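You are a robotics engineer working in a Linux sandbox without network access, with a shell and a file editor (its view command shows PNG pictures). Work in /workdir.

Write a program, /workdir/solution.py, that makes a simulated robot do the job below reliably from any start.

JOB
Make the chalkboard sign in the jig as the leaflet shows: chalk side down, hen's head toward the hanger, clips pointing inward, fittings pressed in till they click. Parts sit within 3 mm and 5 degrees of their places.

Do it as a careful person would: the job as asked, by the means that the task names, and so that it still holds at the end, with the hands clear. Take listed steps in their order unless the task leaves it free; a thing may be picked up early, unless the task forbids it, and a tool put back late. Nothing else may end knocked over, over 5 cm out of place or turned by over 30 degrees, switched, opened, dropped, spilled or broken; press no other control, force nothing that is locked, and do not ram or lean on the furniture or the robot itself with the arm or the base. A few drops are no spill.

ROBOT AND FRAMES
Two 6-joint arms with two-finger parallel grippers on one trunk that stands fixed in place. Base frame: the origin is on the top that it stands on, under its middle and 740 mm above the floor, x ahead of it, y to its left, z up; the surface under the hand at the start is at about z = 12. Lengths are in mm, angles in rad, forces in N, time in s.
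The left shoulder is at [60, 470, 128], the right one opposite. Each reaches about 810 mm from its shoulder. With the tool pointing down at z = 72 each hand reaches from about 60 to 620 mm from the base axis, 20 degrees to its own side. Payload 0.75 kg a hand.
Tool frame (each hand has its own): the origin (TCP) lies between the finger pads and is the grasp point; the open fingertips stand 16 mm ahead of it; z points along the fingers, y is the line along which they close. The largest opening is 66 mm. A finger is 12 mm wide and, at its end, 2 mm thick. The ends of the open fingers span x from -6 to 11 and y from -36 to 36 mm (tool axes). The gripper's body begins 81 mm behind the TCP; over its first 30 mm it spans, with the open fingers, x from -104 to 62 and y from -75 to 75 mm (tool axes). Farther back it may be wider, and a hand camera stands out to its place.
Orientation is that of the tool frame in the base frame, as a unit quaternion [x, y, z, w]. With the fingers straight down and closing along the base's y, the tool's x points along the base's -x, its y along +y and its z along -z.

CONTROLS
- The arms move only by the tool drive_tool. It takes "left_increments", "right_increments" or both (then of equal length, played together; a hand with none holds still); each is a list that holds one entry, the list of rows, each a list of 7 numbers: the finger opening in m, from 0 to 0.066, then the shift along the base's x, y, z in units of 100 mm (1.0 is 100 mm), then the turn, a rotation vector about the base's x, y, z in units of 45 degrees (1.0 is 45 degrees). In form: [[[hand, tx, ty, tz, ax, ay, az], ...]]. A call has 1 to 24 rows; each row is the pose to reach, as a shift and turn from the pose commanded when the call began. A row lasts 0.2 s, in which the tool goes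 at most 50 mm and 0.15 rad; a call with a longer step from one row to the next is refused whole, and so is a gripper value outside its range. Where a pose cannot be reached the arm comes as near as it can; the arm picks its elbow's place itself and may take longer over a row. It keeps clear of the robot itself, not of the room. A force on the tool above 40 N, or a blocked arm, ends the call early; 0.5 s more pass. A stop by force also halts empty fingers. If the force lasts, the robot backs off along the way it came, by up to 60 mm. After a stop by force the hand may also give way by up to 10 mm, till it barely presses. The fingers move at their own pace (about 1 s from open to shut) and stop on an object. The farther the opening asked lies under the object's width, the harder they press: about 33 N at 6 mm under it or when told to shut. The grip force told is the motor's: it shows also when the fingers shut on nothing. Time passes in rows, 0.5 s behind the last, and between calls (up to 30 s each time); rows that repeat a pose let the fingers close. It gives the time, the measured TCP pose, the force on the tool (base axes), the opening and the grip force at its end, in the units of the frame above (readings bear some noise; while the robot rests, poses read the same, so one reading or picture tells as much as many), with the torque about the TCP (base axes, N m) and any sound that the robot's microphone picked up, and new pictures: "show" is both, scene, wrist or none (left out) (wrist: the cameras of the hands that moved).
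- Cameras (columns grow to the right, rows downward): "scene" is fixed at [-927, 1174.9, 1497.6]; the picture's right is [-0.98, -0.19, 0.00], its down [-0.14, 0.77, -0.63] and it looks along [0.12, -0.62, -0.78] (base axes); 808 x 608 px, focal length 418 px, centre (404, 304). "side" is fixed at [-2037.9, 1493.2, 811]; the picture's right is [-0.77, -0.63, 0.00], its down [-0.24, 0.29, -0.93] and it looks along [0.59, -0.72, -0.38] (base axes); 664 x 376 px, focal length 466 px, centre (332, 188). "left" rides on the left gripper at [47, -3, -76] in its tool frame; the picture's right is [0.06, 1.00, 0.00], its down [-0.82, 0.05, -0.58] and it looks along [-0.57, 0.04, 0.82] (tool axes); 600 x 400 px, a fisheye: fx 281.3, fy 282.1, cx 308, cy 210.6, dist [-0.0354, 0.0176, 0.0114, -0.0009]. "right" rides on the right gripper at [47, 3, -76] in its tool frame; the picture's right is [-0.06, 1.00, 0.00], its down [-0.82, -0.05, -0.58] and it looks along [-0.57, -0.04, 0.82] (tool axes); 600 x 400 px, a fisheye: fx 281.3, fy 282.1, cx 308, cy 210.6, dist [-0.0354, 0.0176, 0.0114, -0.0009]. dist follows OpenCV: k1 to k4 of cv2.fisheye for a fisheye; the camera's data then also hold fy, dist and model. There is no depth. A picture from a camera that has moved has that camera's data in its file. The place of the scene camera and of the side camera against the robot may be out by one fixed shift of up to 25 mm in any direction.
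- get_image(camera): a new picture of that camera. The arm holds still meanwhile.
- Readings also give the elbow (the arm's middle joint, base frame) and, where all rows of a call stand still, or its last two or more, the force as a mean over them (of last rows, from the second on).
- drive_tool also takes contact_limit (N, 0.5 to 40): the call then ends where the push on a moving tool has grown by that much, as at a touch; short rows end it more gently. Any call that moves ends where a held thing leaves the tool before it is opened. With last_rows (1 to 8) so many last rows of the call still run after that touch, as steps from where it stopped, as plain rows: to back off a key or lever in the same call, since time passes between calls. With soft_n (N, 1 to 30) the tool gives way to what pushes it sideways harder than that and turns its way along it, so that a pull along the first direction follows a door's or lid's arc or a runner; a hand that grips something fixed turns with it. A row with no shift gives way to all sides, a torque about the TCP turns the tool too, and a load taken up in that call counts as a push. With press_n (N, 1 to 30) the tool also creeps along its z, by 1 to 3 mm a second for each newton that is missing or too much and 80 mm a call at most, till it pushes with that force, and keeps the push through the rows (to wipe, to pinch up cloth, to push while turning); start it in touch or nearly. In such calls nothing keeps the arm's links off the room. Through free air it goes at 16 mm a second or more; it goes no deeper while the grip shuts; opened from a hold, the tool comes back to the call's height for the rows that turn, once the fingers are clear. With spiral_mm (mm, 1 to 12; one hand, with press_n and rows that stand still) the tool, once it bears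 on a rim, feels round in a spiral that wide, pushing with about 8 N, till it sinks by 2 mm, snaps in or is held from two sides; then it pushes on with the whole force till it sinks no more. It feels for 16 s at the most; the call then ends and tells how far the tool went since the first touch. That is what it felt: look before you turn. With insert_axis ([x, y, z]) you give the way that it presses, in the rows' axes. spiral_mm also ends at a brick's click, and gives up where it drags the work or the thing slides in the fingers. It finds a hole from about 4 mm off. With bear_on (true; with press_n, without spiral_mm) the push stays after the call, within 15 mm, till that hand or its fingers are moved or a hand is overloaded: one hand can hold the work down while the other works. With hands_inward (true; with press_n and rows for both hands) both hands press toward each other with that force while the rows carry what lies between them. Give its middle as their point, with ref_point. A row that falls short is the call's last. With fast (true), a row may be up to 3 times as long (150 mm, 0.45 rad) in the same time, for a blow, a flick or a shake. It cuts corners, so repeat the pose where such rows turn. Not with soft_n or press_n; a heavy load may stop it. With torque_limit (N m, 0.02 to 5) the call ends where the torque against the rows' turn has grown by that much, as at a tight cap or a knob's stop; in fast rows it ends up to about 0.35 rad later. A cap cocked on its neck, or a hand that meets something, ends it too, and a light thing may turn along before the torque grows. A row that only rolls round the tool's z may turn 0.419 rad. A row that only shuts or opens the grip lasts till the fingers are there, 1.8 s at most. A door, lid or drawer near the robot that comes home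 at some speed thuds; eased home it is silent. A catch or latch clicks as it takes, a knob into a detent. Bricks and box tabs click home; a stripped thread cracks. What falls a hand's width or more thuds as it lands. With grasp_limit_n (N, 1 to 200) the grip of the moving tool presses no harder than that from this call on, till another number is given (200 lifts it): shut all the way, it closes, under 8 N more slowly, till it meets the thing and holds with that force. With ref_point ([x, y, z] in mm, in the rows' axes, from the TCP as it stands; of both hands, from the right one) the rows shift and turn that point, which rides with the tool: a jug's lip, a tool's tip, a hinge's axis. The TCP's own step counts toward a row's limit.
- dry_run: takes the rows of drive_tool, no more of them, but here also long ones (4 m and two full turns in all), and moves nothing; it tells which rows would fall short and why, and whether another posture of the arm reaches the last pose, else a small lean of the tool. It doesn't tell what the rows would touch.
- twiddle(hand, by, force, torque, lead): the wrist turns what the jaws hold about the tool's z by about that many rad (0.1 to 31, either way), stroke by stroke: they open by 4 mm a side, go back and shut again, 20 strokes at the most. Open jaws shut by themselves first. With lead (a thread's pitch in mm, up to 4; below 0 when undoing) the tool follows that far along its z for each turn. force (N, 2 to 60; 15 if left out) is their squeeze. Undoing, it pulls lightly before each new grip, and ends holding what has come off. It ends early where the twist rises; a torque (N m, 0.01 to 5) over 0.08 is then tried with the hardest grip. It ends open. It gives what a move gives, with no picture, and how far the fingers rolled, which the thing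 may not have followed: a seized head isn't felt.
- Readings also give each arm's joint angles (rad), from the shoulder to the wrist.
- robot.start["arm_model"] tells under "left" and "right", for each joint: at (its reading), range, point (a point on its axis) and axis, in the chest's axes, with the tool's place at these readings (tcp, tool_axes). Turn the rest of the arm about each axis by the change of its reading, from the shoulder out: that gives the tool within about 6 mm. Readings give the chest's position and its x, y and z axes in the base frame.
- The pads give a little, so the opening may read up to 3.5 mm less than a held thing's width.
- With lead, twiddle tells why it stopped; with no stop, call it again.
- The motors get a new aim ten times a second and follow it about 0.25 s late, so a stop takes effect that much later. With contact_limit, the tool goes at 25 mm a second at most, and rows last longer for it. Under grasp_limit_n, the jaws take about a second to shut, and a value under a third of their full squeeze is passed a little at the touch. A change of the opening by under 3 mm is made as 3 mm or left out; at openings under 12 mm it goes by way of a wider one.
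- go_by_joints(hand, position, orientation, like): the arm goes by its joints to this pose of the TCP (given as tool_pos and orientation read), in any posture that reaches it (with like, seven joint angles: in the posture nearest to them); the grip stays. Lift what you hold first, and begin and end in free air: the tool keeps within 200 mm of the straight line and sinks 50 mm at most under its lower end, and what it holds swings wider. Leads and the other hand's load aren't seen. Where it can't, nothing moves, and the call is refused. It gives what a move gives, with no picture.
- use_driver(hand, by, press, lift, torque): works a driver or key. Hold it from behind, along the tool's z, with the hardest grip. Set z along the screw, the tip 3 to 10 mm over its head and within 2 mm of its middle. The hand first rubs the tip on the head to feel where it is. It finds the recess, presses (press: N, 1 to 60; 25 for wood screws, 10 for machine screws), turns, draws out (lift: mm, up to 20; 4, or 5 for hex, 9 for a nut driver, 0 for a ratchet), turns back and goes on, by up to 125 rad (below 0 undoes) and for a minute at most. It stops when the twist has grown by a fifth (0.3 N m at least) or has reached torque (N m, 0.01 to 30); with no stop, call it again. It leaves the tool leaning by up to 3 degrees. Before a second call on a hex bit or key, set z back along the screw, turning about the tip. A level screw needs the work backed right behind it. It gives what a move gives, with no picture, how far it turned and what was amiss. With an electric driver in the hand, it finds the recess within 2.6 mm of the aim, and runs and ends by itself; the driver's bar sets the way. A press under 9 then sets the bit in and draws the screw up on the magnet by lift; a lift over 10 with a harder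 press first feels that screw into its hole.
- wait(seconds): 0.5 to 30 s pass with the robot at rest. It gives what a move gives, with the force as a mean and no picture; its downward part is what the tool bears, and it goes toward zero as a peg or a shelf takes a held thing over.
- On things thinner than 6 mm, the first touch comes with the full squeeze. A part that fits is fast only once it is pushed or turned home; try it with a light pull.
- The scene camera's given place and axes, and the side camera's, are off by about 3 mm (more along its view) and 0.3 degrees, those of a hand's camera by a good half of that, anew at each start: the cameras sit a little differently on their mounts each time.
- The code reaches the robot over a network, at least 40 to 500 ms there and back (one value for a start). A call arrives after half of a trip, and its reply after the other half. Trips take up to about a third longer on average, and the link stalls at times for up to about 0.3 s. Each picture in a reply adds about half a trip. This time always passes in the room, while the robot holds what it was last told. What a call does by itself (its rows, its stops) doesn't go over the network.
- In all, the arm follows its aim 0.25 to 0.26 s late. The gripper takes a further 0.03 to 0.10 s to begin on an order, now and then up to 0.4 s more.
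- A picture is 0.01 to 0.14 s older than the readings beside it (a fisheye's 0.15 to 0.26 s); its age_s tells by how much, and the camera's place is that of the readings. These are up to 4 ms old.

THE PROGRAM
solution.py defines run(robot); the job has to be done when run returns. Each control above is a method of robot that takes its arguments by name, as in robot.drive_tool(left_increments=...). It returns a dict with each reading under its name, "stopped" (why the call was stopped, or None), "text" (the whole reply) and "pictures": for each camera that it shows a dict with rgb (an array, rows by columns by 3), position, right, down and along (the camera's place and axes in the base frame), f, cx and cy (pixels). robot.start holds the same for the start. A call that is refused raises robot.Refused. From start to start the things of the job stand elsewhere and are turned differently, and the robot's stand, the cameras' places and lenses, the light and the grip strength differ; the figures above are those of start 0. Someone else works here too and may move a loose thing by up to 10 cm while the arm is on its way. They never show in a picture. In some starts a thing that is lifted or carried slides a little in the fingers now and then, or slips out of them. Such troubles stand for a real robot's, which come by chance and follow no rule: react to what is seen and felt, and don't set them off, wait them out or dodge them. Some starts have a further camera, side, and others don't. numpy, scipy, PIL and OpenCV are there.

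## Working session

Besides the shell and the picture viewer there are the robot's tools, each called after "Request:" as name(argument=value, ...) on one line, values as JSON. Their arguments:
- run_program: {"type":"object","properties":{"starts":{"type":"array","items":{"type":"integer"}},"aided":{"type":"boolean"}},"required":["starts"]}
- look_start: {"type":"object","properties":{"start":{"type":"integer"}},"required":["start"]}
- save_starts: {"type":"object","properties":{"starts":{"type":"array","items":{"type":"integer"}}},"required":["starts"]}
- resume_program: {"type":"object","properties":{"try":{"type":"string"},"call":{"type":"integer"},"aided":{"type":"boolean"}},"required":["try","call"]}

Start 0 reads:
time: 0.0
left_tool_pos: [364.0, 204.0, 216.8]
left_orientation: [0.002, 1.0, 0.005, -0.006]
left_contact_force: [0.2, 0.0, -0.7]
left_moment: [0.01, -0.01, -0.01]
left_gripper_width: 66.1
left_gripper_force: 0.1
left_joint angles: [0.719, 0.162, 0.0, 1.403, 0.0, 1.593, 0.716]
left_elbow: [141.0, 399.0, 415.0]
right_tool_pos: [285.7, -42.8, 237.2]
right_orientation: [-0.002, 1.0, -0.007, -0.004]
right_contact_force: [0.5, -0.5, 0.1]
right_moment: [-0.03, -0.02, -0.04]
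right_gripper_width: 66.1
right_gripper_force: 0.0
right_joint angles: [1.086, 0.499, 0.0, 0.822, 0.002, 1.838, 1.08]
right_elbow: [150.9, -297.1, 363.1]
chest position: [0.2, 0.1, 127.8]
chest axes: [[1.0, -0.0002, 0.0], [0.0002, 1.0, 0.0], [0.0, 0.0, 1.0]]
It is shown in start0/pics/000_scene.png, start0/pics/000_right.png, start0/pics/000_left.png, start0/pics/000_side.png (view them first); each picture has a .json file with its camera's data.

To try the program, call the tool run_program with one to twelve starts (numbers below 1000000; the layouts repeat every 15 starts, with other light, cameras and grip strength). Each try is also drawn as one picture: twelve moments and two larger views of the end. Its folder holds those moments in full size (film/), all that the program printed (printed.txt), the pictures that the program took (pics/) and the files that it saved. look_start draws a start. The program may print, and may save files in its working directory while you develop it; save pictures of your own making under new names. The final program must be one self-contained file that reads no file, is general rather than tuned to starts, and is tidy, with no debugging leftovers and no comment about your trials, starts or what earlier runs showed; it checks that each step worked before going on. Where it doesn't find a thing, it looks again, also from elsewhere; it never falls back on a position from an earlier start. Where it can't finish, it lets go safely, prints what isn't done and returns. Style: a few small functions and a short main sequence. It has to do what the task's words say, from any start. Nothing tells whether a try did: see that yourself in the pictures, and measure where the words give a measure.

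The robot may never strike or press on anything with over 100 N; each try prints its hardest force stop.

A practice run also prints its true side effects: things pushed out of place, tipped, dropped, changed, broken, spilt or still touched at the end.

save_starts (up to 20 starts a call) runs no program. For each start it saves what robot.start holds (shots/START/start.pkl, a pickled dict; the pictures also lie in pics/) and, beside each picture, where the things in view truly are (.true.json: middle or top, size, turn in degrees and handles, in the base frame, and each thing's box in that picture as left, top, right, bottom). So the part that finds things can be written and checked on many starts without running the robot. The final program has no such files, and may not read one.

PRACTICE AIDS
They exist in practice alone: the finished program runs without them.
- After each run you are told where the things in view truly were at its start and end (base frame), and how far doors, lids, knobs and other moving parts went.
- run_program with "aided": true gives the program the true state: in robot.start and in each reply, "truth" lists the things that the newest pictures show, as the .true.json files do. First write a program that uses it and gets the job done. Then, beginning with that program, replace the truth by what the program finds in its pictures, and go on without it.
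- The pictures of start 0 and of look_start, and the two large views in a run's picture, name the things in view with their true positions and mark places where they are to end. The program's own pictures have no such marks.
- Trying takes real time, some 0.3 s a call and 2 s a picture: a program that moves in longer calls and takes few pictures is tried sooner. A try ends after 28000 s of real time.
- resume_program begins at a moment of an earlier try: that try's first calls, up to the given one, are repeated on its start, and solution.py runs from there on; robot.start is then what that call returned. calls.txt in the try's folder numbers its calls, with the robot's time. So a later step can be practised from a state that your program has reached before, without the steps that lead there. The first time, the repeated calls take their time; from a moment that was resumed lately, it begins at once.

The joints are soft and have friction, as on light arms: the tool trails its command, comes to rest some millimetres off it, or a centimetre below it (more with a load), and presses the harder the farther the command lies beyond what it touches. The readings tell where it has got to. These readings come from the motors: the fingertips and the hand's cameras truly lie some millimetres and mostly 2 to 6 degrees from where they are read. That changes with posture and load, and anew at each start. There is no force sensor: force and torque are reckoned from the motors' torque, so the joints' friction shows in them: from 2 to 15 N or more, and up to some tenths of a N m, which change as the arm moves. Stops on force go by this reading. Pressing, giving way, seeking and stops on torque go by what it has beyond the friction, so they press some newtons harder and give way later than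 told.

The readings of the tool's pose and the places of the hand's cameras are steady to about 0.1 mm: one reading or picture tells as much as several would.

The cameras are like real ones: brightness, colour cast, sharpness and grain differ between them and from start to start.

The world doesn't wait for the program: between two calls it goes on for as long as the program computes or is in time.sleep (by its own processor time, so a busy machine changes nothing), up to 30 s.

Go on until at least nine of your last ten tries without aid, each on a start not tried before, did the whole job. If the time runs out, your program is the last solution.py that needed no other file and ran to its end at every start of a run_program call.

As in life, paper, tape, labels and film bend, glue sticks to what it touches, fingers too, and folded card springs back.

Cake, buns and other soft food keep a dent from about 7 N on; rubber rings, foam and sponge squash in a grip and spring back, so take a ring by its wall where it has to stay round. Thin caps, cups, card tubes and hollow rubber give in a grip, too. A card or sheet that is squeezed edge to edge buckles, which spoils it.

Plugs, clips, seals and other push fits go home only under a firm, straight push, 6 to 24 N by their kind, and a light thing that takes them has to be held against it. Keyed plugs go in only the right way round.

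```bash
cd /workdir; ls -laR . | head -60; cat start0/pics/*.json
```

```text
.:
total 16
drwxr-xr-x  4 agent agent 4096 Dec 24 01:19 .
drwxr-xr-x 22 root  root  4096 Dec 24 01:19 ..
drwxr-xr-x  2 agent agent 4096 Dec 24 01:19 pics
drwxr-xr-x  3 agent agent 4096 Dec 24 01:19 start0

./pics:
total 8
drwxr-xr-x 2 agent agent 4096 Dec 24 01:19 .
drwxr-xr-x 4 agent agent 4096 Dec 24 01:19 ..

./start0:
total 12
drwxr-xr-x 3 agent agent 4096 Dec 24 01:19 .
drwxr-xr-x 4 agent agent 4096 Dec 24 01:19 ..
drwxr-xr-x 2 agent agent 4096 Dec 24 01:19 pics

./start0/pics:
total 1808
drwxr-xr-x 2 agent agent   4096 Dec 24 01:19 .
drwxr-xr-x 3 agent agent   4096 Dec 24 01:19 ..
-rw-r--r-- 1 agent agent    271 Jan  1  1970 000_left.json
-rw-r--r-- 1 agent agent 357384 Jan  1  1970 000_left.png
-rw-r--r-- 1 agent agent    274 Jan  1  1970 000_right.json
-rw-r--r-- 1 agent agent 364049 Jan  1  1970 000_right.png
-rw-r--r-- 1 agent agent    197 Jan  1  1970 000_scene.json
-rw-r--r-- 1 agent agent 762619 Jan  1  1970 000_scene.png
-rw-r--r-- 1 agent agent    197 Jan  1  1970 000_side.json
-rw-r--r-- 1 agent agent 333624 Jan  1  1970 000_side.png
{"position": [319.1, 200.8, 292.4], "right": [-0.058, 0.9982, 0.0111], "down": [0.8232, 0.0415, 0.5664], "along": [0.5648, 0.0419, -0.8241], "f": 281.3, "cx": 308.0, "cy": 210.6, "fy": 282.1, "dist": [-0.0354, 0.0176, 0.0114, -0.0009], "model": "fisheye", "age_s": 0.159}{"position": [240.4, -39.6, 314.1], "right": [0.0554, 0.9984, -0.0158], "down": [0.8212, -0.0365, 0.5695], "along": [0.5679, -0.0446, -0.8218], "f": 281.3, "cx": 308.0, "cy": 210.6, "fy": 282.1, "dist": [-0.0354, 0.0176, 0.0114, -0.0009], "model": "fisheye", "age_s": 0.184}{"position": [-927.0, 1174.9, 1497.6], "right": [-0.9827, -0.1851, 0.0], "down": [-0.1442, 0.7655, -0.627], "along":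 [0.1161, -0.6162, -0.779], "f": 417.7, "cx": 404.0, "cy": 304.0, "age_s": 0.044}{"position": [-2037.9, 1493.2, 811.0], "right": [-0.7728, -0.6346, 0.0], "down": [-0.24, 0.2923, -0.9257], "along": [0.5875, -0.7154, -0.3782], "f": 466.4, "cx": 332.0, "cy": 188.0, "age_s": 0.047}
```

View /workdir/start0/pics/000_scene.png

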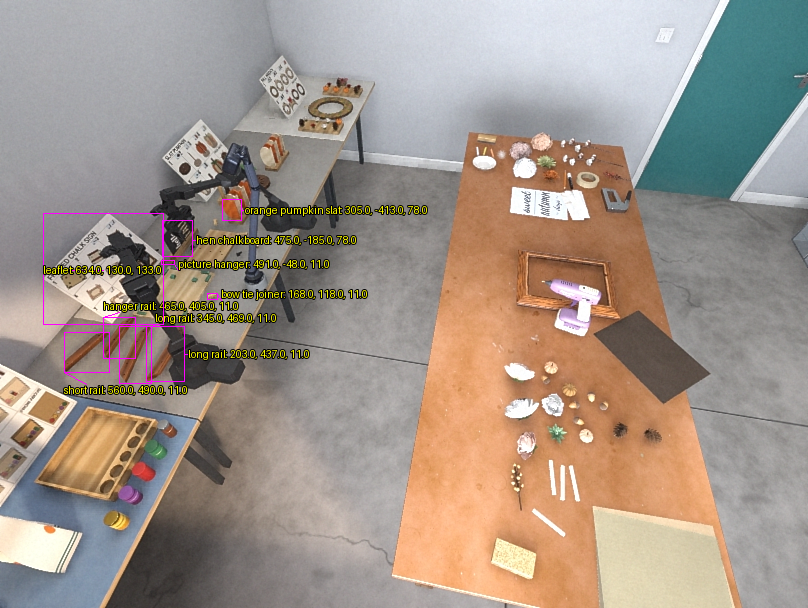

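View /workdir/start0/pics/000_right.png

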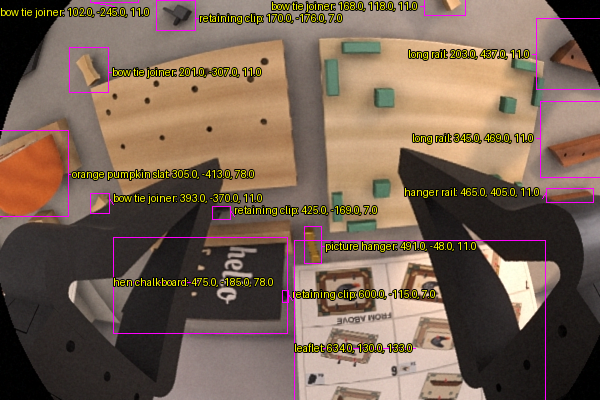

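View /workdir/start0/pics/000_left.png

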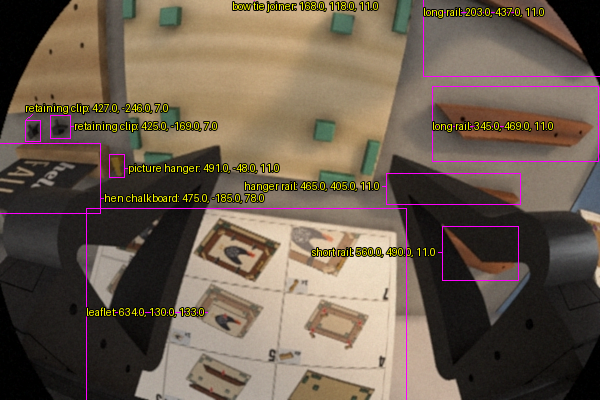

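View /workdir/start0/pics/000_side.png

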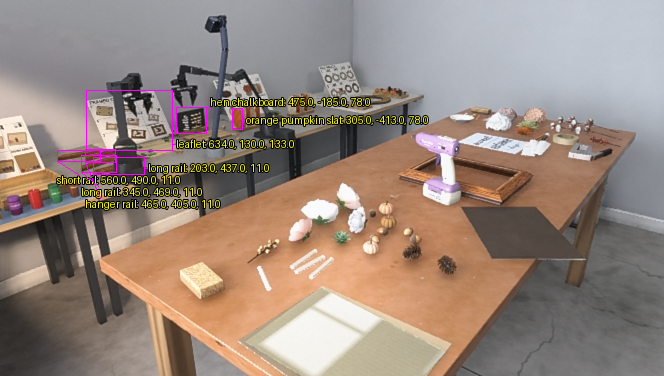

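Request:
save_starts(starts=[0,1,2,3,4,5,6,7,8,9,10,11,12,13,14])

```text
shots/0: start.pkl, pics/000_scene.true.json, pics/000_right.true.json, pics/000_left.true.json, pics/000_side.true.json
shots/1: start.pkl, pics/000_scene.true.json, pics/000_right.true.json, pics/000_left.true.json, pics/000_side.true.json
shots/2: start.pkl, pics/000_scene.true.json, pics/000_right.true.json, pics/000_left.true.json, pics/000_side.true.json
shots/3: start.pkl, pics/000_scene.true.json, pics/000_right.true.json, pics/000_left.true.json, pics/000_side.true.json
shots/4: start.pkl, pics/000_scene.true.json, pics/000_right.true.json, pics/000_left.true.json, pics/000_side.true.json
shots/5: start.pkl, pics/000_scene.true.json, pics/000_right.true.json, pics/000_left.true.json, pics/000_side.true.json
shots/6: start.pkl, pics/000_scene.true.json, pics/000_right.true.json, pics/000_left.true.json, pics/000_side.true.json
shots/7: start.pkl, pics/000_scene.true.json, pics/000_right.true.json, pics/000_left.true.json, pics/000_side.true.json
shots/8: start.pkl, pics/000_scene.true.json, pics/000_right.true.json, pics/000_left.true.json, pics/000_side.true.json
shots/9: start.pkl, pics/000_scene.true.json, pics/000_right.true.json, pics/000_left.true.json, pics/000_side.true.json
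shots/10: start.pkl, pics/000_scene.true.json, pics/000_right.true.json, pics/000_left.true.json, pics/000_side.true.json
shots/11: start.pkl, pics/000_scene.true.json, pics/000_right.true.json, pics/000_left.true.json, pics/000_side.true.json
shots/12: start.pkl, pics/000_scene.true.json, pics/000_right.true.json, pics/000_left.true.json, pics/000_side.true.json
shots/13: start.pkl, pics/000_scene.true.json, pics/000_right.true.json, pics/000_left.true.json, pics/000_side.true.json
shots/14: start.pkl, pics/000_scene.true.json, pics/000_right.true.json, pics/000_left.true.json, pics/000_side.true.json
```

```bash
cd /workdir; ls -R shots | head -50; cat shots/0/pics/*right*.true.json; nproc; free -g; python3 -c "import cv2,scipy,numpy;print(cv2.__version__,scipy.__version__,numpy.__version__)"; pip list 2>/dev/null
```

```text
shots:
0
1
10
11
12
13
14
2
3
4
5
6
7
8
9

shots/0:
pics
start.pkl

shots/0/pics:
000_left.json
000_left.png
000_left.true.json
000_right.json
000_right.png
000_right.true.json
000_scene.json
000_scene.png
000_scene.true.json
000_side.json
000_side.png
000_side.true.json

shots/1:
pics
start.pkl

shots/1/pics:
000_left.json
000_left.png
000_left.true.json
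000_right.json
000_right.png
000_right.true.json
000_scene.json
000_scene.png
000_scene.true.json
000_side.json
{"time_s": 0.0, "things": [{"name": "long rail", "centre": [203.0, 437.0, 11.0], "size": [269.0, 38.0, 22.0], "yaw": 91.0, "tilt": 0, "foot_top_z": [0.0, 22.0], "box": [536, 18, 615, 89]}, {"name": "short rail", "centre": [560.0, 490.0, 11.0], "size": [209.0, 38.0, 22.0], "yaw": -105.0, "tilt": 0, "foot_top_z": [0.0, 22.0]}, {"name": "long rail", "centre": [345.0, 469.0, 11.0], "size": [269.0, 38.0, 22.0], "yaw": -78.0, "tilt": 0, "foot_top_z": [0.0, 22.0], "box": [540, 101, 628, 177]}, {"name": "hanger rail", "centre": [465.0, 405.0, 11.0], "size": [209.0, 38.0, 22.0], "yaw": -87.0, "tilt": 0, "foot_top_z": [0.0, 22.0], "box": [546, 188, 593, 202]}, {"name": "hen chalkboard", "centre": [475.0, -185.0, 78.0], "size": [204.0, 144.0, 4.0], "yaw": -90.0, "tilt": 90, "foot_top_z": [6.0, 150.0], "box": [113, 237, 287, 333]}, {"name": "bow tie joiner", "centre": [168.0, 118.0, 11.0], "size": [39.0, 39.0, 21.0], "yaw": 172.0, "tilt": 0, "foot_top_z": [0.0, 21.0], "box": [424, -29, 465, 15]}, {"name": "bow tie joiner", "centre": [201.0, -307.0, 11.0], "size": [39.0, 39.0, 21.0], "yaw": 153.0, "tilt": 0, "foot_top_z": [0.0, 21.0], "box": [69, 47, 108, 92]}, {"name": "bow tie joiner", "centre": [102.0, -245.0, 11.0], "size": [39.0, 39.0, 21.0], "yaw": 71.0, "tilt": 0, "foot_top_z": [0.0, 21.0], "box": [90, -45, 138, 2]}, {"name": "bow tie joiner", "centre": [393.0, -370.0, 11.0], "size": [39.0, 39.0, 21.0], "yaw": 75.0, "tilt": 0, "foot_top_z": [0.0, 21.0], "box": [90, 193, 109, 213]}, {"name": "retaining clip", "centre": [170.0, -176.0, 7.0], "size": [14.0, 32.0, 23.0], "yaw": 88.0, "tilt": 90, "foot_top_z": [0.0, 14.0], "box": [156, 0, 195, 30]}, {"name": "retaining clip",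 "centre": [427.0, -246.0, 7.0], "size": [14.0, 32.0, 23.0], "yaw": -25.0, "tilt": 90, "foot_top_z": [0.0, 14.0]}, {"name": "retaining clip", "centre": [425.0, -169.0, 7.0], "size": [14.0, 32.0, 23.0], "yaw": -53.0, "tilt": 90, "foot_top_z": [0.0, 14.0], "box": [212, 206, 230, 219]}, {"name": "retaining clip", "centre": [600.0, -115.0, 7.0], "size": [14.0, 32.0, 23.0], "yaw": 79.0, "tilt": 90, "foot_top_z": [0.0, 14.0], "box": [282, 290, 288, 302]}, {"name": "picture hanger", "centre": [491.0, -48.0, 11.0], "size": [55.0, 13.0, 21.0], "yaw": -172.0, "tilt": 0, "foot_top_z": [0.0, 21.0], "box": [304, 226, 321, 263]}, {"name": "leaflet", "centre": [634.0, 130.0, 133.0], "size": [420.0, 193.0, 265.0], "yaw": -90.0, "tilt": 0, "foot_top_z": [0.0, 265.0], "box": [294, 240, 545, 458]}, {"name": "orange pumpkin slat", "centre": [305.0, -413.0, 78.0], "size": [82.0, 6.0, 141.0], "yaw": 0.0, "tilt": 0, "foot_top_z": [7.0, 148.0], "box": [-13, 130, 68, 216]}]}2
               total        used        free      shared  buff/cache   available
Mem:               3           0           3           0           0           3
Swap:              0           0           0
4.12.0 1.16.1 2.3.5
```

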